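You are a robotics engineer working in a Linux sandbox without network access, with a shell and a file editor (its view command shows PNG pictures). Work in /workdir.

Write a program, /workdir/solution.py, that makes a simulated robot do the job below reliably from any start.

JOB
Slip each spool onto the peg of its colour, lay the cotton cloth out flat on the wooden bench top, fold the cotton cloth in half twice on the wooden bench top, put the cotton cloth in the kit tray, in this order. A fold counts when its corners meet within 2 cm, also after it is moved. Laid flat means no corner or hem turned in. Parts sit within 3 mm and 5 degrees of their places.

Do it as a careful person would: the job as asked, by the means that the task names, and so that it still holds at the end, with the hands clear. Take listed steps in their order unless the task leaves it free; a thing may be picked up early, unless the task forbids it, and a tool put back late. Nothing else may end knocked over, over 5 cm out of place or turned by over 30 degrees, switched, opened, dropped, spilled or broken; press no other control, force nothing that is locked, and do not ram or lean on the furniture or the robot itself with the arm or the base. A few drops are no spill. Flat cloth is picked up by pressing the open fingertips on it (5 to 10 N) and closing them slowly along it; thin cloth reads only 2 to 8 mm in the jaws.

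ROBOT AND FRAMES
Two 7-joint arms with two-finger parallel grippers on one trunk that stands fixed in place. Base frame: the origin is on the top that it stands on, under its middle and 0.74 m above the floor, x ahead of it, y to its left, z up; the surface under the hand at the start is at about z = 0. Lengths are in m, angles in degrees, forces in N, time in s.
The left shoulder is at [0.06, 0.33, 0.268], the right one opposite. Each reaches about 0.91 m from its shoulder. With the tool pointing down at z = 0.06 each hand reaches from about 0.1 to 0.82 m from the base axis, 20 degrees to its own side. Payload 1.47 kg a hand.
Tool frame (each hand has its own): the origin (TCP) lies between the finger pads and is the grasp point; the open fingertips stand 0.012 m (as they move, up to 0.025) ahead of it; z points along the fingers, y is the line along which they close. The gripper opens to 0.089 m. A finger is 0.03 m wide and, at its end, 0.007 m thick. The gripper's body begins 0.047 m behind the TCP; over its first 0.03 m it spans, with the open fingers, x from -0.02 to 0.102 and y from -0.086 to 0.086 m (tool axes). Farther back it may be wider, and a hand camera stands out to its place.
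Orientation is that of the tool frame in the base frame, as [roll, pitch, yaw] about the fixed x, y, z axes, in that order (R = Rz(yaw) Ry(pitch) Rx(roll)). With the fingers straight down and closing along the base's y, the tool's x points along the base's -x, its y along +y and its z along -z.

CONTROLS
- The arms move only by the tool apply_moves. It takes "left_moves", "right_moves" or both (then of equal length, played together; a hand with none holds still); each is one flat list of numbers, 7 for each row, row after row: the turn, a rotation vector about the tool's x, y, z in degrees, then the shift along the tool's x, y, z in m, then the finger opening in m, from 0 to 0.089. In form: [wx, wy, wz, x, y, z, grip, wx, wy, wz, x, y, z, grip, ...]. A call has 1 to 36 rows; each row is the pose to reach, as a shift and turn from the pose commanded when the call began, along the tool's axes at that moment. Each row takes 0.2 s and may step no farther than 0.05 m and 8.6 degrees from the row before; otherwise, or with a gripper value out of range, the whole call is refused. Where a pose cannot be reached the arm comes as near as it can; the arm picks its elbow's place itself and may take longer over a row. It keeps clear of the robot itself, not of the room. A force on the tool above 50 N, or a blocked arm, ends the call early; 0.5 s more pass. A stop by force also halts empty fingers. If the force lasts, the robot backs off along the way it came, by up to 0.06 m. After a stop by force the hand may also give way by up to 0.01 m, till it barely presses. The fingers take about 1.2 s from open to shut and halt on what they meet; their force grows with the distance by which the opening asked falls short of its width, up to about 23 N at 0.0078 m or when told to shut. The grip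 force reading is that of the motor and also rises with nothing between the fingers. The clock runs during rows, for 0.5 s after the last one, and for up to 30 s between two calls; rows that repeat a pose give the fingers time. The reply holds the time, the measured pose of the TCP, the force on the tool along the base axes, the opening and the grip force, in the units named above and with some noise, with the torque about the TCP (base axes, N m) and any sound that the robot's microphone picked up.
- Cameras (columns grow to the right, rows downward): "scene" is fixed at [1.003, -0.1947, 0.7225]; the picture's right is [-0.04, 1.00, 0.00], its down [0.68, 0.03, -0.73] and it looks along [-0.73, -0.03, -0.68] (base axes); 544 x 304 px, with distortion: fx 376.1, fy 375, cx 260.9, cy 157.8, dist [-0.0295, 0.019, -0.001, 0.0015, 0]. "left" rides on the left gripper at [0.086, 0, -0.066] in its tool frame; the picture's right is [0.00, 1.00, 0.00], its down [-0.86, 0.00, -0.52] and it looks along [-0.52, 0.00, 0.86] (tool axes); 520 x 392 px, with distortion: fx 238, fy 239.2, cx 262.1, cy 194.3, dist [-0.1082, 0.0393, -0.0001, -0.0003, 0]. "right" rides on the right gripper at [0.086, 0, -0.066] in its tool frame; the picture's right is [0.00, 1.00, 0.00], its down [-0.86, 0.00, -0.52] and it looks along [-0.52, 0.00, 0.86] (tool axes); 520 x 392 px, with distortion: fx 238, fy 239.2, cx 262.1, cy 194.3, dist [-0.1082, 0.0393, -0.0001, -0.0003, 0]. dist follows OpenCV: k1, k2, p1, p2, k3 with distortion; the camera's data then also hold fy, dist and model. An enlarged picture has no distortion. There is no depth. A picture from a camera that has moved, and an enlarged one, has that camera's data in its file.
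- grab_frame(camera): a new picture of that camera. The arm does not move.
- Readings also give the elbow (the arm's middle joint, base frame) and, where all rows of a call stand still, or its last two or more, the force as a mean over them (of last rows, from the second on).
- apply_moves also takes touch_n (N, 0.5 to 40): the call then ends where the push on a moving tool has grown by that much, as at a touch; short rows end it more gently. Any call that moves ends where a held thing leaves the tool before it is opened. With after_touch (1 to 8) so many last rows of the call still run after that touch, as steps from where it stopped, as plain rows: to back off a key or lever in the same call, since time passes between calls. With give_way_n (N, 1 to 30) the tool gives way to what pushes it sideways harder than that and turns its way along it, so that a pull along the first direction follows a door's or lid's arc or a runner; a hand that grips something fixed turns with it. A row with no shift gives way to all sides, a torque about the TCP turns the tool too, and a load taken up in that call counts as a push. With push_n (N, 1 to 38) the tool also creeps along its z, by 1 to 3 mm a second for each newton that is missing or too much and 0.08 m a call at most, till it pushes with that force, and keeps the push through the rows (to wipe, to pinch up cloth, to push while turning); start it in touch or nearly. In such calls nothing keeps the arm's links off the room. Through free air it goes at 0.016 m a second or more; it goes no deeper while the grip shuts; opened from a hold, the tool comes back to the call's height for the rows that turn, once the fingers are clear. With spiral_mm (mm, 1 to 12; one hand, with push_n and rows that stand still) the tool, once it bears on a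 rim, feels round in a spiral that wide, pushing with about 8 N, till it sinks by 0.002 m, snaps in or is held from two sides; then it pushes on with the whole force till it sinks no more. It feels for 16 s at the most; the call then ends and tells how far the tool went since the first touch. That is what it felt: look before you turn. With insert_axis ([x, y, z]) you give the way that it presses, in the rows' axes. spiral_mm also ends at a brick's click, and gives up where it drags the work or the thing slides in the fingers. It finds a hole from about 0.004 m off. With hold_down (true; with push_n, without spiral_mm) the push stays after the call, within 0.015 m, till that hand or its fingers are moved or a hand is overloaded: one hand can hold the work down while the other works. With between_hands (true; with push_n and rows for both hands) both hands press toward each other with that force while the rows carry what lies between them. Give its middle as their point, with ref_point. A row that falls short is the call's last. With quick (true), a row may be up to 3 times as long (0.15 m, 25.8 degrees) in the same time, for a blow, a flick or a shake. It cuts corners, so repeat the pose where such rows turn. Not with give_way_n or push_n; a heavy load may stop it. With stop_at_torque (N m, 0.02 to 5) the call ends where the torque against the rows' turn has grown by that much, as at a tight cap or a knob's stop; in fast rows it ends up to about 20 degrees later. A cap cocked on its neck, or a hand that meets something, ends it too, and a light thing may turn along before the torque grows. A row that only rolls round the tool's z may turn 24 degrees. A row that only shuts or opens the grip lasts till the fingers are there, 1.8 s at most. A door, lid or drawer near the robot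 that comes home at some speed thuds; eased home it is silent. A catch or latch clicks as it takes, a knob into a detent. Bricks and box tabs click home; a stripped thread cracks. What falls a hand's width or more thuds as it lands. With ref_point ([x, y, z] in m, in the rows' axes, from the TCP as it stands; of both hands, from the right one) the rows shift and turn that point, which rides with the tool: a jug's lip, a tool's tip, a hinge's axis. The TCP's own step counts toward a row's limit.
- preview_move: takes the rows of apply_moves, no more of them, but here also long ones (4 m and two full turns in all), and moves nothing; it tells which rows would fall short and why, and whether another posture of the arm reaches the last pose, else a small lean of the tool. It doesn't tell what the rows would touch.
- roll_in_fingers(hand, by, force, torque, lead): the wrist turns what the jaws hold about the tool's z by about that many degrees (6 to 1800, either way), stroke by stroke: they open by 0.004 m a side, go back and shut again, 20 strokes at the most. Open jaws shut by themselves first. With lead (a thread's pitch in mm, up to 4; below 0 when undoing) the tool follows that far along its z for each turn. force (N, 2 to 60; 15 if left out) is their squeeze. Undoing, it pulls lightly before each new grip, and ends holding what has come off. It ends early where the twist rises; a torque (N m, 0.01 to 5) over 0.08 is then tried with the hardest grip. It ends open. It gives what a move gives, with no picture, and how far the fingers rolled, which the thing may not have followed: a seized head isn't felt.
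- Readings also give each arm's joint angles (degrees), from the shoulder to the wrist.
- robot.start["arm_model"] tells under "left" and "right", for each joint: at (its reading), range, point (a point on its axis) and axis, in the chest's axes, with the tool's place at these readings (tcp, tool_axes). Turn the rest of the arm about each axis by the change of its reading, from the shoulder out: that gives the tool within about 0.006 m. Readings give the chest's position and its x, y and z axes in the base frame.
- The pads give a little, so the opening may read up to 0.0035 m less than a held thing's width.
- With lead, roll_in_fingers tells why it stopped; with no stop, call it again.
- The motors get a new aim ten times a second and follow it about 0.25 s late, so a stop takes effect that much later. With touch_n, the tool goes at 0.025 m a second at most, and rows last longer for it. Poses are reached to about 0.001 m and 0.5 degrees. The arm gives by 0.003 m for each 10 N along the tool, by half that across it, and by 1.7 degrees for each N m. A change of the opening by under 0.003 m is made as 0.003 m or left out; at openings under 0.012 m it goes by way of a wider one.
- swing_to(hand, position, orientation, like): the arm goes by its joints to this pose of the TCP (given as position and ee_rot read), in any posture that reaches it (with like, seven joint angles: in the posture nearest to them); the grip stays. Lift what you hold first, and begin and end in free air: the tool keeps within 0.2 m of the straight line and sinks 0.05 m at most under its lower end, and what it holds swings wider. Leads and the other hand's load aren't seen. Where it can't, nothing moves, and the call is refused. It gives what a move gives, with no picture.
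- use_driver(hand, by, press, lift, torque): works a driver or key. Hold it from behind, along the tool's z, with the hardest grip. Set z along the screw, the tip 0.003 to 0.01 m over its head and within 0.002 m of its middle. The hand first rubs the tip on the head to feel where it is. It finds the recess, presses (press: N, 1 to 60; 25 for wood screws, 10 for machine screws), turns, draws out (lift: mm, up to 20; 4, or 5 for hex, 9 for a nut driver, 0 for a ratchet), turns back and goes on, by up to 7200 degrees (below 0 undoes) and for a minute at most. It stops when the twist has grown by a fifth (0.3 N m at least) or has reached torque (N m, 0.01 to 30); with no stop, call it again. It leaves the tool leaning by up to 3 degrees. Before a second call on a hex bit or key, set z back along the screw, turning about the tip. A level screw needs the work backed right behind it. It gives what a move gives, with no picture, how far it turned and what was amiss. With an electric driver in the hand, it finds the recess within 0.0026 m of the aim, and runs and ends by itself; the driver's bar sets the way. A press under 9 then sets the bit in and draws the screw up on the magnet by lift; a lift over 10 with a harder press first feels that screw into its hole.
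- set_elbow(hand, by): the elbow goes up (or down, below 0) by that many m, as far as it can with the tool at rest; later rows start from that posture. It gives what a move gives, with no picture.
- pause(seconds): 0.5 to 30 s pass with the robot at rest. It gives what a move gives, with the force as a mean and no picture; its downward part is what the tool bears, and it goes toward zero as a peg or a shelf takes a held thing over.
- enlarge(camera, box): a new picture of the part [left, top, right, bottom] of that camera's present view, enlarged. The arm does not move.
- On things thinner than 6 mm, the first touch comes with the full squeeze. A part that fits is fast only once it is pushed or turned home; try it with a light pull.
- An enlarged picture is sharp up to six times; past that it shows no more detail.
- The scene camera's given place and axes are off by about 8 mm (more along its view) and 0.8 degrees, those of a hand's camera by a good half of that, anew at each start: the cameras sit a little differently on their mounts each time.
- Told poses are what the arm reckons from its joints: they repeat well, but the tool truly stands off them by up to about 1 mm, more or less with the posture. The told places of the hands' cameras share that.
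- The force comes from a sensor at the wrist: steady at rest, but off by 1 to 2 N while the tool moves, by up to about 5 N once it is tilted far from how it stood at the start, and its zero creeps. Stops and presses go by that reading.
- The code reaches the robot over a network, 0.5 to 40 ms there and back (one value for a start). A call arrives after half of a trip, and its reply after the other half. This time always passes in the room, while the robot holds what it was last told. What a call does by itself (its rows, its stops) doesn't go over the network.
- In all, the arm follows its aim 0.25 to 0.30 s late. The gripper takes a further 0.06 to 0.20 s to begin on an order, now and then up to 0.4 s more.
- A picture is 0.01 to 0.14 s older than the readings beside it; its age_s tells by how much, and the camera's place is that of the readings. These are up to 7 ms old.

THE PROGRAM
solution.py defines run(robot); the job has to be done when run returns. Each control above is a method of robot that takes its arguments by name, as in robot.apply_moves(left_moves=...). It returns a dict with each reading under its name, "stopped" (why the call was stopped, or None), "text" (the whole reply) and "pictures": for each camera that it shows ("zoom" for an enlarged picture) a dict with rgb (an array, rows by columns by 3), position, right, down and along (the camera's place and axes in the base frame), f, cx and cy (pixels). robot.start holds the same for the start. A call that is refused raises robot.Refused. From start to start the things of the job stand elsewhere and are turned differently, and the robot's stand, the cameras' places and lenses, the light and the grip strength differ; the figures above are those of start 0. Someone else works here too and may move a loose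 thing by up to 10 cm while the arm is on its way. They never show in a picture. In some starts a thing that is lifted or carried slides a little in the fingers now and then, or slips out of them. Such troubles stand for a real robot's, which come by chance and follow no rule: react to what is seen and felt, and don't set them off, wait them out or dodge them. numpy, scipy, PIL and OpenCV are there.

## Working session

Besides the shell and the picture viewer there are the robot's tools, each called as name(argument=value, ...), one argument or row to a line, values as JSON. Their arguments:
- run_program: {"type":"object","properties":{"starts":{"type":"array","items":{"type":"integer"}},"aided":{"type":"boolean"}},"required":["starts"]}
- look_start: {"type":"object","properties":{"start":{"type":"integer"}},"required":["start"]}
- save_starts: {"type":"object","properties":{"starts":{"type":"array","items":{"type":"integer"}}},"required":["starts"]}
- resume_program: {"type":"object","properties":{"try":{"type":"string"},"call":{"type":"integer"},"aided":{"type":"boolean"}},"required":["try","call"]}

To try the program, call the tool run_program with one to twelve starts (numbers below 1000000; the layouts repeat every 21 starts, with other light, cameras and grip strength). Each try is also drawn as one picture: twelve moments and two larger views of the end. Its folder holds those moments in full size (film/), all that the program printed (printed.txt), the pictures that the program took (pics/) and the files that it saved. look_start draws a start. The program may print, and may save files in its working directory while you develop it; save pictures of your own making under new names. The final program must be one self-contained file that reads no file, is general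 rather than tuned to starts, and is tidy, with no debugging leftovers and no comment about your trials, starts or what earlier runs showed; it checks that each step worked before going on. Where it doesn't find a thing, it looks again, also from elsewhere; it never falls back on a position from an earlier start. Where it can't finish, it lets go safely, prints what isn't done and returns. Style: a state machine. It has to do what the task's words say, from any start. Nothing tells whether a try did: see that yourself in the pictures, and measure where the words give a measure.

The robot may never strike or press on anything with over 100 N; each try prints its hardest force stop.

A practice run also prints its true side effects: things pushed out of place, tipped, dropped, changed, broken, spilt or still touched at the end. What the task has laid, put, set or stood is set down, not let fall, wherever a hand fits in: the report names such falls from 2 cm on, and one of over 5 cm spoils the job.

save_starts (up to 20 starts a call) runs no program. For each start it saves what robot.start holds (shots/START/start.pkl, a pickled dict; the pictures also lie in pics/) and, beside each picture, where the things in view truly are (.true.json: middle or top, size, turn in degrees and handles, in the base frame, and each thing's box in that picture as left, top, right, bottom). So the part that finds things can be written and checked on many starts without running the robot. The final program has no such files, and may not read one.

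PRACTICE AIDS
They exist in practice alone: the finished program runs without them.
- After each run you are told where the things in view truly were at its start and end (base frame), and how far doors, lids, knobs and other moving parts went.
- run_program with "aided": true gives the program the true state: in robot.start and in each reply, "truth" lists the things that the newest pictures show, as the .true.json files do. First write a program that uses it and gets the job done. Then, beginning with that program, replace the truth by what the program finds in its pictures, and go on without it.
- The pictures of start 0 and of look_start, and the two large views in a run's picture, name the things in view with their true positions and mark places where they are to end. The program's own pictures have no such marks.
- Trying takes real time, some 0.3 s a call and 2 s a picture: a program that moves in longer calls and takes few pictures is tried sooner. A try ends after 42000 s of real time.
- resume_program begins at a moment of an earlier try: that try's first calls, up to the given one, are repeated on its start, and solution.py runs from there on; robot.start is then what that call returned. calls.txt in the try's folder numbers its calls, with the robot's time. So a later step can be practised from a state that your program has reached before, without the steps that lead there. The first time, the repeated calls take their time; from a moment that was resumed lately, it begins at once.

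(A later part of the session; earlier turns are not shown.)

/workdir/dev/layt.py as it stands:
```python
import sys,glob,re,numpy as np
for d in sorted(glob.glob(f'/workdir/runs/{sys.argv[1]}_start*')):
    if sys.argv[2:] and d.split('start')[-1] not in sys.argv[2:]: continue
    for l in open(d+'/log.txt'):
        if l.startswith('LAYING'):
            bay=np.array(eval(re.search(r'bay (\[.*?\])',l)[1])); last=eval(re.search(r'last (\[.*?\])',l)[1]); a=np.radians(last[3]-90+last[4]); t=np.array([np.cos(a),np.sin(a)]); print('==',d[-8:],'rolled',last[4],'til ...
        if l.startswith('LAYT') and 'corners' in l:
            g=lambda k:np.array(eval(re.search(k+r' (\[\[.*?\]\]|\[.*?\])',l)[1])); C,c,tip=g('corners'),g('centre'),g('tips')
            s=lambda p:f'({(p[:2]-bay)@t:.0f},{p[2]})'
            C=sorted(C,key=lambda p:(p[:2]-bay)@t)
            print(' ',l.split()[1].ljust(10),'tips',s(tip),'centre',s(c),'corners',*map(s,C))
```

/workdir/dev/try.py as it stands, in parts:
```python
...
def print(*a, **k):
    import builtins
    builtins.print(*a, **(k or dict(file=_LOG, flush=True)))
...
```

```bash
cd /workdir && python3 dev/seq.py 042
```

```text
109 M M [74:0.29] L0(#0:2.4 H0.23,261) [93:0.56] L180(#0:1.5 H0.31,255) [112:0.63] L180(#0:3.0 H0.30,329) [130:0.72] h [143:1.0] sm [160:1.0] F1 [176:0.51/8] b [183:0.51/9] F2 [201:0.26/9] R [210:0.26/7] b [217:0.26/12] STOW [266:0.22/9] L0(fresh1:4.0 H0.11,192) [285:0.35] L180(#0:1.6 H0.15,306) [303:0.42] L180(#0:3.2 H0.30,320) [315:0.75] h [328:1.0] sm [345:1.0] F1 [361:0.51/8] b [368:0.51/9] F2 [386:0.26/10] R [395:0.26/7] b [402:0.26/9] STOW [451:0.23/10] FIN t 798.2 real 2235 

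114 M M [73:0.28] d(0.0) [87:0.46] L180(#0:2.0 H0.30,284) [106:0.65] h [119:0.9] L0(#0:3.9 H0.28,330) [137:0.82] h [150:1.0] sm [171:1.0] F1 [183:0.51/7] b [190:0.51/6] F2 [208:0.26/9] R [217:0.26/13] b [224:0.26/19] STOW [273:0.21/13] L0(fresh1:4.0 H0.09,178) [292:0.23] h [307:0.24] !<no safe path> [332:0.26] L0(fresh1:1.6 H0.23,207) [356:0.37] L0(#0:2.3 H0.29,264) [375:0.81] h [388:0.98] sm [409:0.99] F1 [421:0.51/15] b [428:0.52/15] F2 [446:0.26/11] R [455:0.27/20] b [462:0.26/20] STOW [511:0.23/17] FIN t 933.7 real 2558 

116 M M [72:0.22] !<stopped in row 12 (right hand): the held thin> [95:0.16] d(0.06) [106:0.18] d(0.0) [118:0.18] L0(fresh0:2.8 H0.23,239) [137:0.4] !<no safe path> [155:0.22] L0(fresh1:1.6 H0.10,224) [174:0.34] L180(#1:0.9 H0.21,183) [193:0.29] L0(fresh0:1.6 H0.14,348) [215:0.42] L180(#0:1.3 H0.07,276) [234:0.35] L0(fresh0:1.6 H0.07,271) [257:0.32] h [269:0.33] L0(#0:1.2 H0.06,275) [288:0.38] L0(fresh0:1.6 H0.19,321) [307:0.53] !<the fingers did not get hold of the cloth> [334:0.54] L0(fresh1:1.6 H0.22,287) [353:0.4] L0(#0:1.6 H0.21,319) [371:0.43] L180(#0:2.5 H0.20,307) [389:0.33] !<no safe path> [413:0.22] L0(fresh1:2.8 H0.13,252) [432:0.38] L180(#0:1.1 H0.21,267) [451:0.39] L0(fresh0:1.6 H0.26,273) [466:0.58] h [479:0.94] h [491:0.93] L180(#0:3.2 H0.32,329) [509:0.72] h [521:0.95] h t 1031.0 real 3007 

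118 M M [73:0.25] d(0.0) [87:0.53] L180(#0:2.4 H0.32,337) [106:0.83] h [119:0.99] L180(#0:3.0 H0.30,330) [138:0.77] h [151:1.0] sm [168:1.0] L0(#0:2.6 H0.25,345) [183:0.71] h [194:1.0] h [207:1.0] sm [228:1.0] h [241:1.0] F1 [257:0.51/3] b [264:0.5/3] h [276:0.51] L0(fresh0:4.0 H0.27,247) [295:0.58] L180(#0:3.7 H0.30,330) [313:0.77] h [326:1.0] L180(#0:2.8 H0.32,310) [344:0.84] h [357:1.0] h [370:1.0] sm [387:1.0] F1 [403:0.52/5] b [410:0.52/20] F2 [428:0.26/9] R [437:0.26/9] b [444:0.26/13] STOW [489:0.23/9] FIN t 860.5 real 1989 

119 M M [79:0.28] L0(#0:2.0 H0.29,326) [97:0.79] h [110:0.99] sm [127:1.0] F1 [139:0.52/7] b [146:0.51/9] F2 [164:0.26/9] R [173:0.26/7] b [180:0.26/6] STOW [229:0.21/8] L0(fresh1:4.0 H0.10,194) [248:0.28] L180(#0:0.8 H0.25,277) [282:0.28] !<no corner of the cloth is in reach> !<the cloth is not in view> [353:0.28] !<no corner of the cloth is in reach> [399:0.28] !<no corner of the cloth is in reach> [415:0.28] !<no corner of the cloth is in reach> [431:0.28] !<no corner of the cloth is in reach> [447:0.28] !<no corner of the cloth is in reach> [463:0.28] !<no corner of the cloth is in reach> t 798.8 real 1759 

120 M M [77:0.23] L0(#0:1.0 H0.25,286) [96:0.56] h [109:0.82] L0(#0:3.7 H0.32,348) [127:0.78] h [140:0.99] sm [161:0.99] F1 [177:0.5/10] b [185:0.51/11] F2 !<there is no way to make the second fold> [187:0.51/11] F2 !<there is no way to make the second fold> [189:0.51/11] F2 !<there is no way to make the second fold> [191:0.51/11] L0(fresh0:4.0 H0.27,235) [211:0.46] L180(#0:3.3 H0.32,329) [229:0.72] h [242:1.0] h [255:1.0] sm [272:1.0] F1 [288:0.51/7] b [296:0.52/8] F2 [314:0.26/6] R [324:0.27/10] b [331:0.26/17] STOW [382:0.23/15] FIN t 635.4 real 1674 

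121 M M [76:0.26] L0(#0:1.8 H0.27,318) [94:0.74] h [107:1.0] sm [124:1.0] F1 [136:0.49/6] b [143:0.5/8] F2 [161:0.26/8] R [170:0.26/7] b [177:0.25/7] STOW [226:0.23/9] FIN t 396.8 real 1174 

122 M M [75:0.23] d(0.0) [89:0.53] L0(#0:2.3 H0.27,297) [108:0.67] h [121:1.0] sm [138:1.0] F1 [154:0.52/6] b [161:0.53/12] F2 [179:0.26/7] R [188:0.26/6] b [195:0.25/6] STOW [245:0.23/3] FIN t 404.1 real 1209 

123 M M [73:0.3] L0(#0:2.4 H0.27,341) [91:0.75] h [104:0.98] sm [121:0.99] F1 [133:0.51/15] b [140:0.53/21] F2 [158:0.26/7] R [167:0.25/7] b [174:0.24/9] STOW [223:0.24/5] FIN t 380.7 real 1109 

129 M M [72:0.21] !<the fingers did not get hold of the cloth> [100:0.23] L0(fresh1:1.6 H0.19,264) [123:0.3] L180(#0:1.7 H0.33,193) [142:0.31] L180(#0:1.8 H0.18,329) [161:0.27] L0(fresh0:2.2 H0.18,269) [180:0.29] h [194:0.26] L0(#0:1.1 H0.12,302) [213:0.3] L0(fresh0:1.6 H0.20,279) [232:0.41] L180(#0:2.5 H0.24,319) [251:0.35] L0(fresh0:1.6 H0.32,232) [270:0.68] L180(#1:2.4 H0.35,278) [289:0.67] h [302:0.87] L0(#0:3.8 H0.32,332) [321:0.81] h [334:1.0] L0(#0:2.2 H0.32,315) [352:0.82] h [365:0.98] L0(#0:1.3 H0.32,324) [383:0.83] h [396:1.0] sm [417:1.0] F1 [429:0.51/9] b [436:0.53/12] F2 [454:0.26/14] R [463:0.26/15] b [470:0.26/18] STOW [533:0.23/15] FIN t 987.2 real 2746 

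145 M M [74:0.29] L0(#0:2.6 H0.26,333) [92:0.77] h [105:0.98] sm [122:0.98] F1 [138:0.51/10] b [145:0.49/14] F2 [163:0.25/12] R [172:0.27/10] b [179:0.26/11] STOW [228:0.23/11] FIN t 384.1 real 1127 

293 M M [72:0.28] L0(#0:3.2 H0.33,336) [90:0.81] h [103:1.0] sm [120:1.0] F1 [132:0.52/10] b [139:0.53/17] F2 [157:0.27/9] R [166:0.26/9] b [173:0.24/10] STOW [222:0.21/8] FIN t 375.3 real 1147 
```

```bash
cd /workdir && python3 dev/layt.py 042 121 120 293; ls runs/042_start121/ | head -40; python3 dev/stows.py 041
```

```text
== start120 rolled 0.0 tilts [46.0, 42.0]
  0N2hang    tips (-102,240) centre (-97,170) corners (-134,103) (-103,213) (-85,189) (-71,112)
  0N2down    tips (89,27) centre (31,14) corners (-53,10) (-51,6) (86,43) (91,38)
  1N1hang    tips (-99,238) centre (-91,163) corners (-99,90) (-92,100) (-81,97) (-71,90)
  1N1part2   tips (-101,181) centre (-93,105) corners (-100,33) (-91,183) (-82,39) (-71,33)
  1N1part3   tips (-21,158) centre (-24,85) corners (-54,17) (-53,12) (-13,118) (-13,107)
  1N1part4   tips (24,125) centre (-0,61) corners (-56,24) (-55,7) (21,78) (23,87)
  1N1part5   tips (54,85) centre (17,37) corners (-54,7) (-53,7) (47,47) (49,57)
  1N1part9   tips (89,25) centre (31,13) corners (-55,7) (-51,9) (87,41) (88,40)
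  1N1down    tips (89,25) centre (31,13) corners (-55,7) (-51,9) (87,41) (88,40)
  2N2hang    tips (-101,239) centre (-91,164) corners (-92,209) (-92,92) (-73,99) (-68,91)
  2N2down    tips (90,26) centre (34,13) corners (-49,7) (-47,8) (88,43) (90,39)
== start121 rolled 180.0 tilts [46.0, 24.0]
  0N1hang    tips (-102,240) centre (-120,178) corners (-137,109) (-130,215) (-102,255) (-97,125)
  0N1down    tips (90,27) centre (33,13) corners (-48,7) (-46,7) (93,42) (93,29)
  1N2hang    tips (-102,238) centre (-121,177) corners (-145,111) (-135,109) (-110,110) (-102,195)
  1N2part2   tips (-101,198) centre (-120,136) corners (-143,68) (-133,69) (-108,71) (-100,152)
  1N2part3   tips (-76,177) centre (-95,115) corners (-115,48) (-109,48) (-85,50) (-74,132)
  1N2part4   tips (-12,155) centre (-32,95) corners (-53,30) (-51,27) (-27,29) (-11,112)
  1N2part5   tips (29,122) centre (-2,67) corners (-49,24) (-48,25) (14,70) (24,79)
  1N2part9   tips (89,26) centre (32,13) corners (-48,6) (-47,7) (88,40) (89,43)
  1N2down    tips (89,26) centre (32,13) corners (-48,6) (-47,7) (89,40) (89,43)
  2N1hang    tips (-102,239) centre (-119,177) corners (-137,110) (-130,110) (-106,112) (-100,195)
  2N1down    tips (89,24) centre (31,12) corners (-49,7) (-48,7) (89,40) (91,40)
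== start293 rolled 180.0 tilts [34.0, 24.0]
  0N1hang    tips (-100,241) centre (-115,185) corners (-142,203) (-134,129) (-107,196) (-104,160)
  0N1down    tips (87,28) centre (36,17) corners (-37,23) (-34,17) (91,45) (91,46)
  1N2hang    tips (-100,237) centre (-119,179) corners (-148,129) (-140,211) (-102,179) (-100,109)
  1N2part2   tips (-101,198) centre (-119,141) corners (-148,86) (-141,174) (-101,137) (-100,73)
  1N2part3   tips (-76,177) centre (-94,119) corners (-120,60) (-115,153) (-77,116) (-74,52)
  1N2part4   tips (-11,155) centre (-31,98) corners (-59,39) (-52,131) (-15,94) (-12,29)
  1N2part5   tips (29,122) centre (2,69) corners (-48,24) (-29,14) (22,13) (24,65)
  1N2part9   tips (88,27) centre (36,17) corners (-42,7) (-30,6) (88,47) (92,43)
  1N2down    tips (88,27) centre (36,17) corners (-42,7) (-30,6) (88,47) (92,42)
  2N1hang    tips (-100,238) centre (-121,180) corners (-149,111) (-140,212) (-107,231) (-105,115)
  2N1down    tips (88,27) centre (34,18) corners (-51,9) (-36,16) (87,46) (92,44)
calls.txt
film
film.png
k003_survey_left.pkl
k004_survey_right.pkl
k007_survey_left.pkl
k008_survey_right.pkl
k011_survey_left.pkl
k012_survey_right.pkl
k014_survey_left.pkl
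k015_survey_right.pkl
k018_mount_spools_left.pkl
k020_mount_spools_left.pkl
k025_mount_spools_left.pkl
k033_mount_spools_left.pkl
k038_mount_spools_left.pkl
k045_mount_spools_left.pkl
k050_mount_spools_left.pkl
k057_mount_spools_left.pkl
k062_mount_spools_left.pkl
k069_mount_spools_left.pkl
k075_inspect0_right.pkl
k076_inspect0_left.pkl
k085_hang_scene.pkl
k093_inspect0_right.pkl
k094_inspect0_left.pkl
k106_inspect0_right.pkl
k107_inspect0_left.pkl
k123_inspect0_right.pkl
k124_inspect0_left.pkl
k135_inspect1_right.pkl
k136_inspect1_left.pkl
k142_inspect1_right.pkl
k143_inspect1_left.pkl
k149_fold_twice_right.pkl
k151_fold_twice_right.pkl
k153_fold_twice_right.pkl
k160_inspect2_right.pkl
k161_inspect2_left.pkl
k169_inspect2_right.pkl
041_105 top 17 -> 22 ends [-74, -69, 103, 107] len 176 w [36, 31] F [5, 8, 7] [-154,-11,-45] [126,5,23] preC [-1, -1, 0, -6] 
041_106 top 17 -> 27 ends [-77, -72, 98, 109] len 178 w [28, 32] F [6, 8, 5] [-144,-3,-46] [136,1,24] preC [4, -13, -12, -5] 
041_107 top 16 -> 28 ends [-63, -61, 101, 103] len 164 w [27, 32] F [3, 3, 3] [-145,-4,-46] [154,-13,48] preC [1, -12, -7, -6] 
041_108 top 17 -> 22 ends [-67, -65, 107, 110] len 174 w [37, 31] F [6, 11, 9] [-155,-12,-45] [125,6,23] preC [1, -3, 1, -5] stop
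041_110 top 20 -> 35 ends [-54, -49, 101, 112] len 158 w [32, 32] F [9, 12, 12] [-133,4,-34] [147,-3,24] preC [1, -6, -4, -4] 
041_111 top 16 -> 20 ends [-76, -73, 101, 107] len 178 w [28, 33] F [7, 9, 9] [-170,-17,-30] [110,12,21] preC [-1, -3, -5, -12] 
041_112 top 14 -> 20 ends [-73, -71, 106, 106] len 178 w [37, 37] F [4, 6, 4] [177,-31,-34] [98,16,18] preC [-1, -2, -7, -5] 
041_113 top 18 -> 26 ends [-72, -71, 100, 109] len 176 w [37, 31] F [8, 13, 10] [-163,-13,-32] [117,10,23] preC [-8, -16, -4, -8] 
041_115 top 14 -> 36 ends [-63, -59, 96, 109] len 163 w [32, 32] F [7, 8, 7] [-159,-15,-44] [121,8,23] preC [3, -2, -3, -3] 
041_115 top 16 -> 21 ends [-74, -71, 102, 105] len 176 w [28, 32] F [8, 8, 9] [-159,-15,-43] [121,8,23] preC [0, 0, -3, -13] 
041_117 top 16 -> 21 ends [-70, -65, 108, 109] len 176 w [35, 35] F [7, 10, 8] [-152,-9,-45] [128,5,24] preC [2, -2, 2, -3] 
041_124 top 15 -> 29 ends [-51, -44, 113, 126] len 167 w [32, 28] F [7, 11, 10] [-156,-12,-45] [125,6,24] preC [3, -8, -6, -5] 
041_272 top 16 -> 37 ends [-68, -47, 94, 111] len 160 w [32, 32] F [7, 9, 9] [-151,-6,-34] [130,5,24] preC [0, -8, -8, -6] 
```

```bash
cd /workdir && python3 - <<'E'
import cv2,glob,numpy as np
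rows=[]
for s in (121,293,123):
    fs=sorted(glob.glob(f'runs/042_start{s}/z*.png'))
    print([f.split('/')[-1] for f in fs])
    ims=[cv2.resize(cv2.imread(f),(384,220)) for f in fs[:8]]
    while len(ims)<8: ims.append(np.zeros_like(ims[0]))
    rows+= [np.hstack(ims[:4]),np.hstack(ims[4:])]
cv2.imwrite('dev/v.png',np.vstack(rows))
E
```

```text
['z185_0N1hang.png', 'z189_0N1down.png', 'z195_1N2part2.png', 'z199_1N2part3.png', 'z203_1N2part4.png', 'z207_1N2part5.png', 'z212_1N2down.png', 'z218_2N1down.png']
['z181_0N1hang.png', 'z185_0N1down.png', 'z191_1N2part2.png', 'z195_1N2part3.png', 'z199_1N2part4.png', 'z203_1N2part5.png', 'z208_1N2down.png', 'z214_2N1down.png']
['z182_0N1hang.png', 'z186_0N1down.png', 'z192_1N2part2.png', 'z196_1N2part3.png', 'z200_1N2part4.png', 'z204_1N2part5.png', 'z209_1N2down.png', 'z215_2N1down.png']
```

View /workdir/dev/v.png

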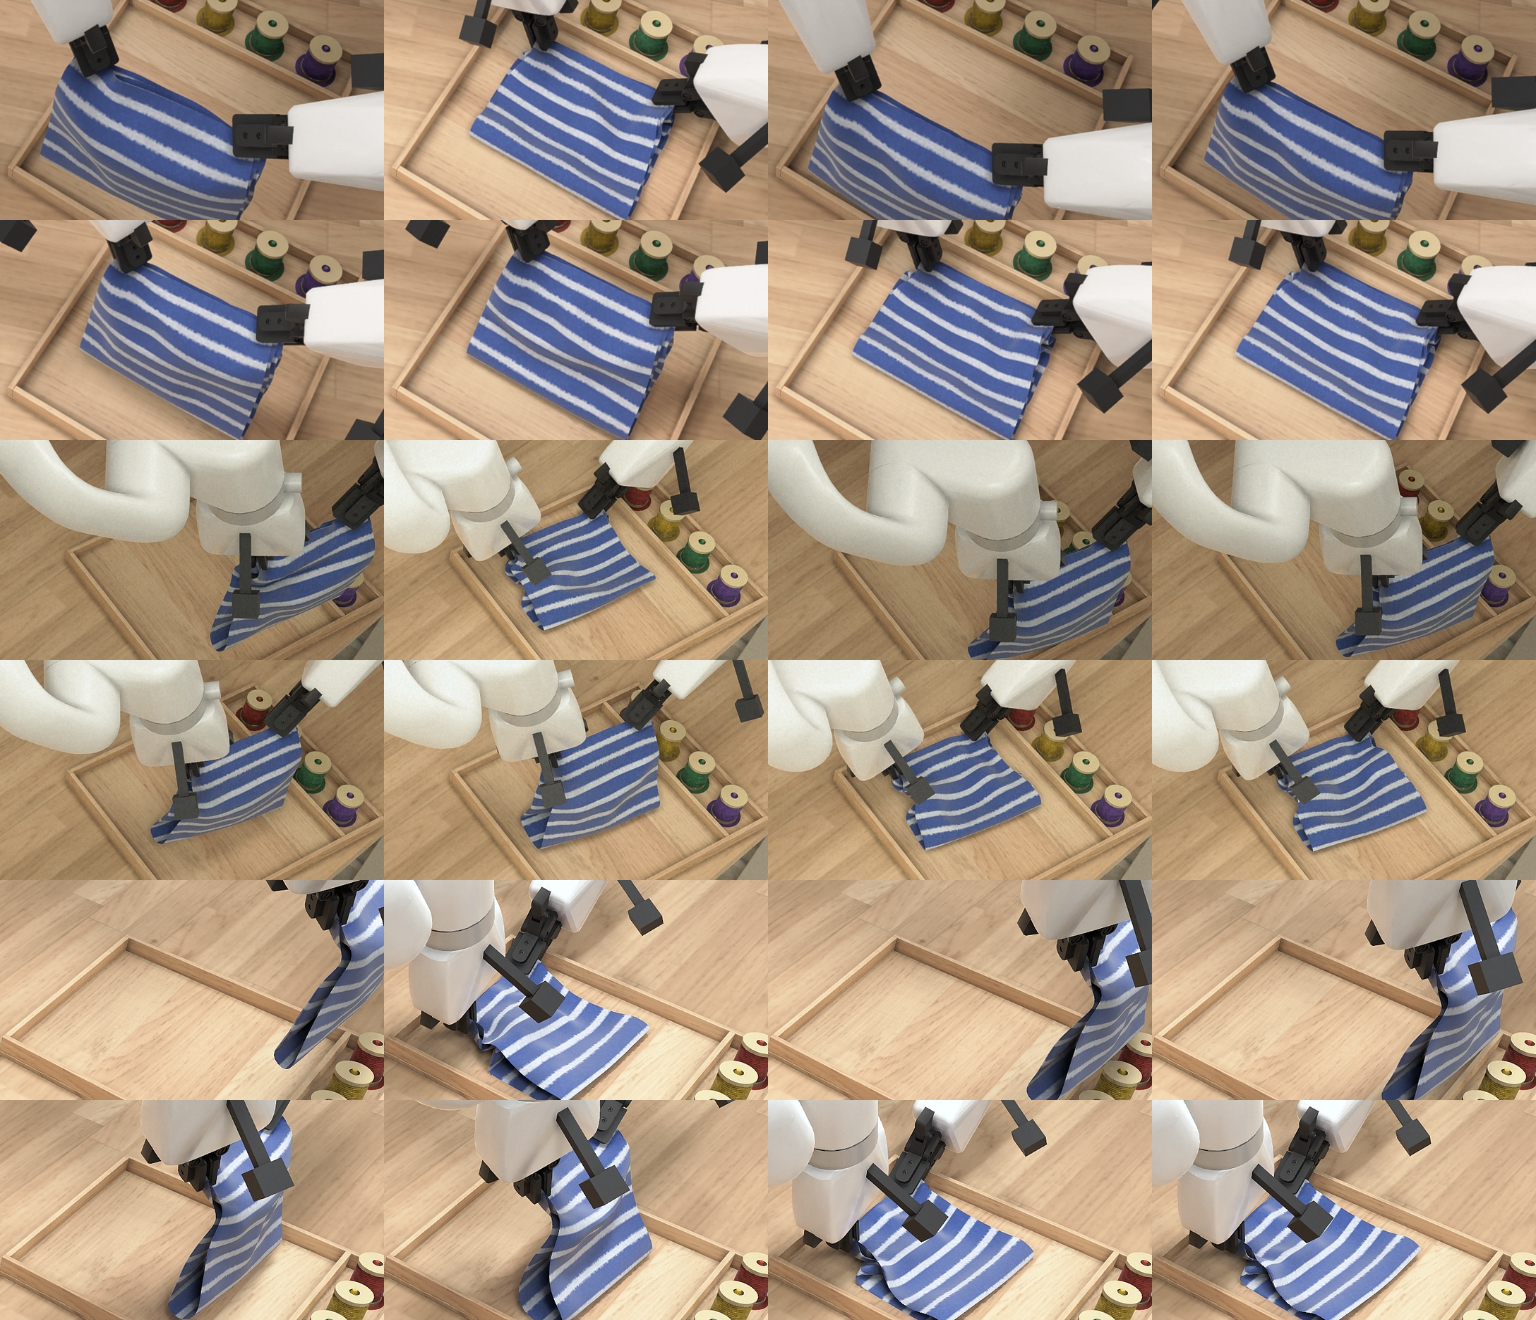

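```bash
cd /workdir && awk '/^STOW/{f=1} f' runs/042_start119/log.txt | cut -c1-260 | head -90
```

```text
STOW ([403, 330], 11, [-168.0, 10.0, -45.0])
STATE inspect t 398.3 real 1189
  [223] t=399.1 l p=[0.2955, 0.4188, 0.1596] o=[-168, 10, -45] F=[-0.1, 0.8, 0.7] w=0.0179 gf=0.0 j=[-38, -16, -14, 151, 32, 78, -54]  
  [224] t=399.9 r p=[0.3361, 0.2164, 0.1596] o=[-169, -4, 23] F=[1.1, 0.6, 0.7] w=0.0179 gf=0.1 j=[31, 23, 31, 109, 8, 33, 42]  
  [225] t=402.3 r swing p=[0.4787, -0.3659, 0.2701] o=[175, 0, 0] F=[-0.1, 0.0, 0.1] w=0.0179 gf=0.0 j=[-6, -11, 2, 121, 0, 69, 0]  
  [226] t=404.3 l swing p=[0.4033, 0.3297, 0.2974] o=[180, 5, 0] F=[-0.2, -0.1, -0.3] w=0.0179 gf=0.1 j=[0, -31, 0, 135, 0, 71, 0]  
  [227] t=406.5 l p=[0.4027, 0.3309, 0.2971] o=[-180, 5, 0] F=[-0.1, 0.0, -0.3] w=0.0884 gf=0.1 j=[0, -30, 0, 135, 0, 71, 0]  
  [227] t=406.5 r p=[0.4783, -0.3675, 0.2699] o=[175, 0, 0] F=[-0.1, 0.6, 0.0] w=0.0889 gf=0.0 j=[-7, -11, 1, 122, 0, 69, 0]  
SEEN inspect2 area 0.213 cut 0 ('corners', [[454, 233], [440, 421], [282, 396], [316, 224]], 'sides', [138, 189, 160, 175], 'gaps', [3, 5, 4, 1]) -> spread
TRUE inspect2 call 229 [[290, 398, 8], [290, 394, 8], [285, 393, 7], [292, 397, 9]] open 0.21 top 0.045 spread [4, 8]
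STATE spread t 406.5 real 1196
CHOICES stale 5 [(4.0, [377, 250], [351, 385]), (4.0, [430, 260], [313, 378]), (4.0, [366, 250], [421, 383]), (2.6, [429, 389], [300, 369])]
  [230] t=410.5 l swing p=[0.3142, 0.3785, 0.1595] o=[-40, -12, -2] F=[-0.3, 0.1, -0.1] w=0.0884 gf=0.1 j=[-13, -27, 2, 153, 1, 67, 128]  
  [231] t=413.2 r swing p=[0.4297, 0.2607, 0.1598] o=[140, 1, 2] F=[0.2, 0.4, 0.1] w=0.0889 gf=0.0 j=[58, 51, 0, 53, 0, 74, 98]  
  [232] t=414.2 l p=[0.3142, 0.3789, 0.1021] o=[-40, -4, -1] F=[-0.6, 0.4, -0.3] w=0.0403 gf=0.2 j=[-13, -28, 2, 165, 1, 47, 128]  
  [232] t=414.2 r p=[0.4295, 0.2595, 0.0991] o=[140, 0, 0] F=[0.0, 0.3, 0.0] w=0.0393 gf=0.0 j=[58, 56, 0, 54, 0, 70, 98]  
  [233] t=415.4 l p=[0.3138, 0.3783, 0.0333] o=[-40, 0, 0] F=[-0.4, 0.3, 3.1] w=0.04 gf=0.7 j=[-13, -15, 3, 172, 2, 23, 127]  
  [233] t=415.4 r p=[0.4301, 0.2619, 0.036] o=[140, 0, 0] F=[-0.1, 0.3, 3.7] w=0.0395 gf=0.4 j=[58, 60, 0, 56, 0, 63, 98]  
  [234] t=422.0 l p=[0.315, 0.3779, 0.0337] o=[-40, 0, 0] F=[-0.6, 0.5, 6.9] w=0.0029 gf=3.3 j=[-13, -15, 3, 172, 2, 23, 128] push_n=7 
  [234] t=422.0 r p=[0.4308, 0.2625, 0.0339] o=[140, 0, 1] F=[0.4, 0.0, 6.4] w=0.0023 gf=3.0 j=[58, 60, 0, 57, 0, 62, 98] push_n=7 
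  [235] t=423.5 l p=[0.3135, 0.3784, 0.0446] o=[-40, 0, 0] F=[-0.2, 0.0, -0.4] w=0.0016 gf=28.4 j=[-13, -18, 3, 171, 2, 27, 128]  
  [235] t=423.5 r p=[0.4302, 0.2615, 0.0425] o=[140, 0, 0] F=[0.2, 0.2, 0.1] w=0.0016 gf=27.9 j=[58, 60, 0, 56, 0, 64, 98]  
PINCH ({'left': ([313, 378], -40, [0.0, -0.0]), 'right': ([430, 260], 140, [-0.0, 0.0])}, [(0.0016, 28.4), (0.0016, 27.9)])
  [236] t=428.1 l p=[0.3486, -0.1088, 0.3768] o=[-90, 0, 0] F=[-0.3, 0.3, -0.5] w=0.0016 gf=28.3 j=[20, 14, 44, 79, -10, 91, 154]  
  [236] t=428.1 r p=[0.348, -0.2698, 0.3728] o=[90, -8, -1] F=[0.1, 0.5, -0.7] w=0.0016 gf=27.6 j=[37, -30, -18, 118, -7, 98, 111]  
  [237] t=430.0 l p=[0.3487, -0.0855, 0.3756] o=[-90, 0, 0] F=[-0.2, -0.8, -0.7] w=0.0016 gf=28.2 j=[16, 9, 44, 85, -6, 89, 149] touch_n=1.2 STOP stopped in row 1 (left hand): the force on the tool changed by as much as was asked; the commanded pose now li
  [238] t=431.4 l p=[0.3484, -0.0745, 0.3767] o=[-90, 0, 0] F=[-0.3, -2.1, -0.6] w=0.0016 gf=28.3 j=[15, 6, 43, 87, -4, 88, 147] touch_n=2.5 STOP stopped in row 1 (left hand): the force on the tool changed by as much as was asked; the commanded pose now li
HANG 0.099 span 194
TRUE hang call 239 [[330, -227, 141], [316, -289, 81], [382, -227, 113], [352, -58, 327]] open 0.14 top 0.363 spread [87, 339]
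  [240] t=437.6 l p=[0.5408, -0.0092, 0.0319] o=[-90, 10, 0] F=[-0.4, -1.7, 0.1] w=0.0016 gf=27.8 j=[16, 36, 22, 107, -32, 35, 150]  
  [240] t=437.6 r p=[0.5402, -0.2002, 0.0324] o=[90, 10, 0] F=[-0.1, 2.3, 1.6] w=0.0016 gf=27.9 j=[32, 21, -16, 131, 8, 19, 101]  
  [241] t=441.1 l p=[0.552, -0.0096, 0.109] o=[-90, 10, 0] F=[-0.3, 0.4, -0.6] w=0.0299 gf=0.1 j=[13, 29, 27, 103, -27, 45, 144]  
  [241] t=441.1 r p=[0.5521, -0.2006, 0.1097] o=[90, 10, 0] F=[0.1, 0.4, 0.5] w=0.0304 gf=0.1 j=[34, 12, -19, 128, 2, 32, 104]  
LAY_BY (True, 0, [([313, 378], 'fresh1:4.0'), ([430, 260], 'fresh1:4.0')], [469, -105])
STATE inspect t 441.1 real 1356
  [242] t=442.9 r p=[0.5522, -0.2006, 0.1595] o=[90, 10, 0] F=[0.1, 0.4, 0.3] w=0.0304 gf=0.0 j=[35, 6, -20, 125, 0, 40, 106]  
  [243] t=444.1 l p=[0.5514, -0.0097, 0.1598] o=[-90, 10, 0] F=[-0.2, 0.4, -0.4] w=0.0299 gf=0.1 j=[12, 25, 28, 101, -23, 51, 141]  
  [244] t=448.4 l swing p=[0.478, 0.3663, 0.27] o=[-175, 0, 0] F=[-0.3, 0.2, -0.4] w=0.0299 gf=0.1 j=[-9, -11, 3, 122, 1, 69, 0]  
  [245] t=450.5 r swing p=[0.4068, -0.1055, 0.4421] o=[180, 17, 0] F=[0.0, 0.6, 0.5] w=0.0304 gf=0.1 j=[39, -21, 0, 107, -11, 80, 40]  
  [246] t=451.8 l p=[0.4791, 0.367, 0.2698] o=[-175, 0, 0] F=[-0.2, 0.1, -0.4] w=0.0889 gf=0.0 j=[-9, -11, 3, 122, 1, 69, 0]  
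  [246] t=451.8 r p=[0.4068, -0.1058, 0.4422] o=[-180, 17, 0] F=[0.0, 0.4, 0.5] w=0.0884 gf=0.2 j=[39, -21, 0, 107, -11, 81, 39]  
SEEN inspect0 area 0.278 cut 0 None -> spread
TRUE inspect0 call 248 [[394, -159, 1], [338, -231, 3], [417, -165, 1], [583, -13, 1]] open 0.28 top 0.065 spread [91, 328]
STATE spread t 451.8 real 1365
CHOICES stale 0 [(0.8, [557, -43], [424, -161]), (0.8, [557, -43], [428, -158]), (0.7, [557, -43], [374, -242]), (0.7, [557, -43], [434, -146])]
  [249] t=455.2 r swing p=[0.4246, -0.1607, 0.1604] o=[-131, 0, 0] F=[0.4, 0.2, 0.0] w=0.0884 gf=0.0 j=[25, -8, 0, 138, 0, 50, -24]  
  [250] t=457.0 l swing p=[0.5565, -0.0439, 0.16] o=[179, 0, 0] F=[-0.2, 0.1, 0.0] w=0.0889 gf=0.1 j=[36, 33, 1, 82, 0, 65, 37]  
  [251] t=458.1 l p=[0.5576, -0.0422, 0.0979] o=[179, 0, 0] F=[0.0, 0.1, -0.4] w=0.0499 gf=0.1 j=[36, 37, 1, 87, -1, 56, 36]  
  [251] t=458.1 r p=[0.4235, -0.1607, 0.0978] o=[-130, 0, 0] F=[-0.1, -0.1, -0.1] w=0.0499 gf=0.1 j=[25, -1, 0, 142, 0, 39, -25]  
  [252] t=459.2 l p=[0.5561, -0.043, 0.0307] o=[179, 0, 0] F=[-0.2, 0.2, -0.3] w=0.0499 gf=0.0 j=[36, 43, 1, 89, -1, 48, 36]  
  [252] t=459.2 r p=[0.4245, -0.161, 0.0315] o=[-131, 0, 0] F=[-0.6, 0.1, 1.2] w=0.0499 gf=0.3 j=[24, 10, 0, 143, 0, 27, -24]  
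  [253] t=463.0 l p=[0.5587, -0.0459, 0.0263] o=[179, 0, 0] F=[-0.8, -1.5, 7.2] w=0.0125 gf=27.1 j=[36, 44, 1, 88, 0, 48, 36] push_n=7 
  [253] t=463.0 r p=[0.4256, -0.1603, 0.0283] o=[-131, 0, 0] F=[-0.4, 0.5, 6.4] w=0.0031 gf=28.3 j=[24, 10, 0, 143, 0, 26, -24] push_n=7 
  [254] t=464.0 l p=[0.5566, -0.0428, 0.0332] o=[179, 0, 0] F=[-0.5, 0.2, -0.6] w=0.012 gf=27.0 j=[36, 43, 1, 88, -1, 49, 36]  
  [254] t=464.0 r p=[0.4251, -0.1606, 0.0388] o=[-131, 0, 0] F=[0.0, 0.2, 0.1] w=0.0031 gf=28.1 j=[24, 8, 0, 143, 0, 28, -24]  
PINCH ({'left': ([557, -43], 179, [-0.0, 0.0]), 'right': ([424, -161], 229, [-0.0, -0.0])}, [(0.012, 27.0), (0.0031, 28.1)])
  [255] t=467.4 l p=[0.3478, -0.0989, 0.3749] o=[-90, 0, 0] F=[-0.3, 0.3, -0.6] w=0.012 gf=25.3 j=[58, 9, -2, 82, 0, 89, 146]  
  [255] t=467.4 r p=[0.3486, -0.2692, 0.3749] o=[-90, -8, -1] F=[0.5, 0.2, -0.5] w=0.0031 gf=28.0 j=[26, -28, -10, 118, -4, 98, -73]  
  [256] t=472.4 l p=[0.3481, 0.0011, 0.3746] o=[-90, 0, 0] F=[-0.2, 0.0, -0.4] w=0.012 gf=25.6 j=[53, -8, -4, 101, -1, 86, 139] touch_n=1.2 STOP stopped in row 3 (left hand): the force on the tool changed by as much as was asked; the commanded pose now li
  [257] t=473.6 l p=[0.3485, 0.0085, 0.3742] o=[-90, 0, 0] F=[-0.2, -0.1, -0.4] w=0.012 gf=25.9 j=[53, -8, -4, 102, -1, 86, 139] touch_n=2.5 STOP stopped in row 1 (left hand): the force on the tool changed by as much as was asked; the commanded pose now li
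HANG 0.252 span 277
TRUE hang call 258 [[337, -291, 337], [402, -314, 152], [323, -41, 61], [344, 35, 375]] open 0.11 top 0.385 spread [298, 418]
  [259] t=479.9 l p=[0.6337, 0.0305, 0.0319] o=[-90, 22, 0] F=[0.0, 0.3, -0.4] w=0.0117 gf=25.5 j=[41, 40, -13, 104, -10, 19, 131]  
  [259] t=479.9 r p=[0.6331, -0.2413, 0.0321] o=[-90, 22, 0] F=[0.1, 0.5, 1.2] w=0.0031 gf=27.7 j=[17, 29, -8, 123, -1, 6, -78]  
  [260] t=483.3 l p=[0.6455, 0.0303, 0.1098] o=[-90, 22, 0] F=[-0.2, 0.3, -0.4] w=0.0296 gf=0.0 j=[40, 32, -13, 100, -9, 29, 127]  
  [260] t=483.3 r p=[0.6451, -0.2415, 0.1093] o=[-90, 22, 0] F=[0.4, 0.4, 1.1] w=0.0299 gf=0.0 j=[17, 21, -8, 120, -2, 18, -78]  
LAY_BY (True, 180, [([557, -43], '#0:0.8'), ([424, -161], '#0:0.8')], [469, -105])
STATE inspect t 483.3 real 1500
  [261] t=484.5 r p=[0.6448, -0.2411, 0.1597] o=[-90, 22, 0] F=[0.4, 0.4, 0.9] w=0.0299 gf=0.0 j=[17, 15, -8, 118, -3, 25, -78]  
  [262] t=485.6 l p=[0.6453, 0.0306, 0.16] o=[-90, 22, 0] F=[0.0, 0.5, -0.5] w=0.0296 gf=0.0 j=[40, 28, -13, 98, -8, 35, 126]  
  [263] t=489.6 l swing p=[0.479, 0.3665, 0.2701] o=[-175, 0, 0] F=[-0.4, 0.3, -0.3] w=0.0296 gf=0.0 j=[-4, -11, 0, 122, 0, 69, 0]  
  [264] t=492.7 r swing p=[0.4064, -0.105, 0.4416] o=[-180, 17, 0] F=[0.3, 0.0, 0.8] w=0.0299 gf=0.0 j=[37, -21, 2, 107, -10, 80, 39]  
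  [265] t=494.0 l p=[0.4777, 0.3667, 0.2699] o=[-175, 0, 0] F=[-0.3, 0.3, -0.4] w=0.0889 gf=0.1 j=[-4, -11, -1, 122, 0, 69, 0]  
  [265] t=494.0 r p=[0.4075, -0.1055, 0.443] o=[180, 17, 0] F=[0.1, 0.3, 0.9] w=0.0889 gf=0.0 j=[37, -21, 1, 107, -10, 81, 39]  
  [267] t=496.6 l swing p=[0.4498, 0.3999, 0.2803] o=[110, 0, 0] F=[-0.2, 0.2, -0.4] w=0.0889 gf=0.1 j=[-7, -16, -3, 125, -1, 71, -80]  
  [268] t=499.6 r swing p=[0.4503, -0.4001, 0.2794] o=[-110, 0, 0] F=[0.1, -0.2, 0.5] w=0.0889 gf=0.1 j=[-8, -16, -2, 125, 0, 71, -80]  
  [271] t=502.3 l swing p=[0.4506, 0.2793, 0.3999] o=[180, 12, 0] F=[-0.2, 0.3, -0.5] w=0.0889 gf=0.1 j=[8, -25, 1, 116, -2, 77, 8]  
  [272] t=504.8 r swing p=[0.4502, -0.2797, 0.4003] o=[-180, 12, 0] F=[0.3, -0.1, 0.6] w=0.0889 gf=0.0 j=[8, -25, 0, 116, -1, 77, 8]  
  [275] t=507.3 l swing p=[0.48, 0.1794, 0.2801] o=[-110, 0, 0] F=[-0.1, 0.3, -0.4] w=0.0889 gf=0.0 j=[17, -6, 2, 115, 0, 71, 90]  
  [276] t=509.6 r swing p=[0.4797, -0.1797, 0.2793] o=[110, 0, 0] F=[0.0, -0.1, 0.4] w=0.0889 gf=0.0 j=[17, -6, 3, 115, 1, 71, 89]  
  [279] t=513.8 r swing p=[0.1829, -0.7708, 0.4631] o=[105, 0, 0] F=[0.2, 0.2, 0.3] w=0.0889 gf=0.1 j=[-68, 2, -7, 75, 0, 103, 0]  
  [280] t=516.3 l swing p=[0.4782, 0.3665, 0.2702] o=[-175, 0, 0] F=[-0.4, 0.3, -0.2] w=0.0889 gf=0.1 j=[-2, -11, -3, 122, 0, 69, 1]  
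SEEN inspect0 area 0.009 cut 0 None -> spread
TRUE inspect0 call 282 [[537, -131, -737], [606, -314, -725], [541, -188, -736], [688, 51, -739]] open 0.28 top -0.696 spread [142, 374]
STATE spread t 516.3 real 1529
CHOICES stale 1 []
DRAW (False, [74, -846], 0.0, [435, -105])
DRAW (False, [66, -897], 0.0, [435, -105])
TROUBLE no corner of the cloth is in reach ['spread:1950', 'spread:1476'] rack-55
TRUE trouble call 282 [[537, -131, -737], [606, -314, -725], [541, -188, -736], [688, 51, -739]] open 0.28 top -0.696 spread [142, 374]
```

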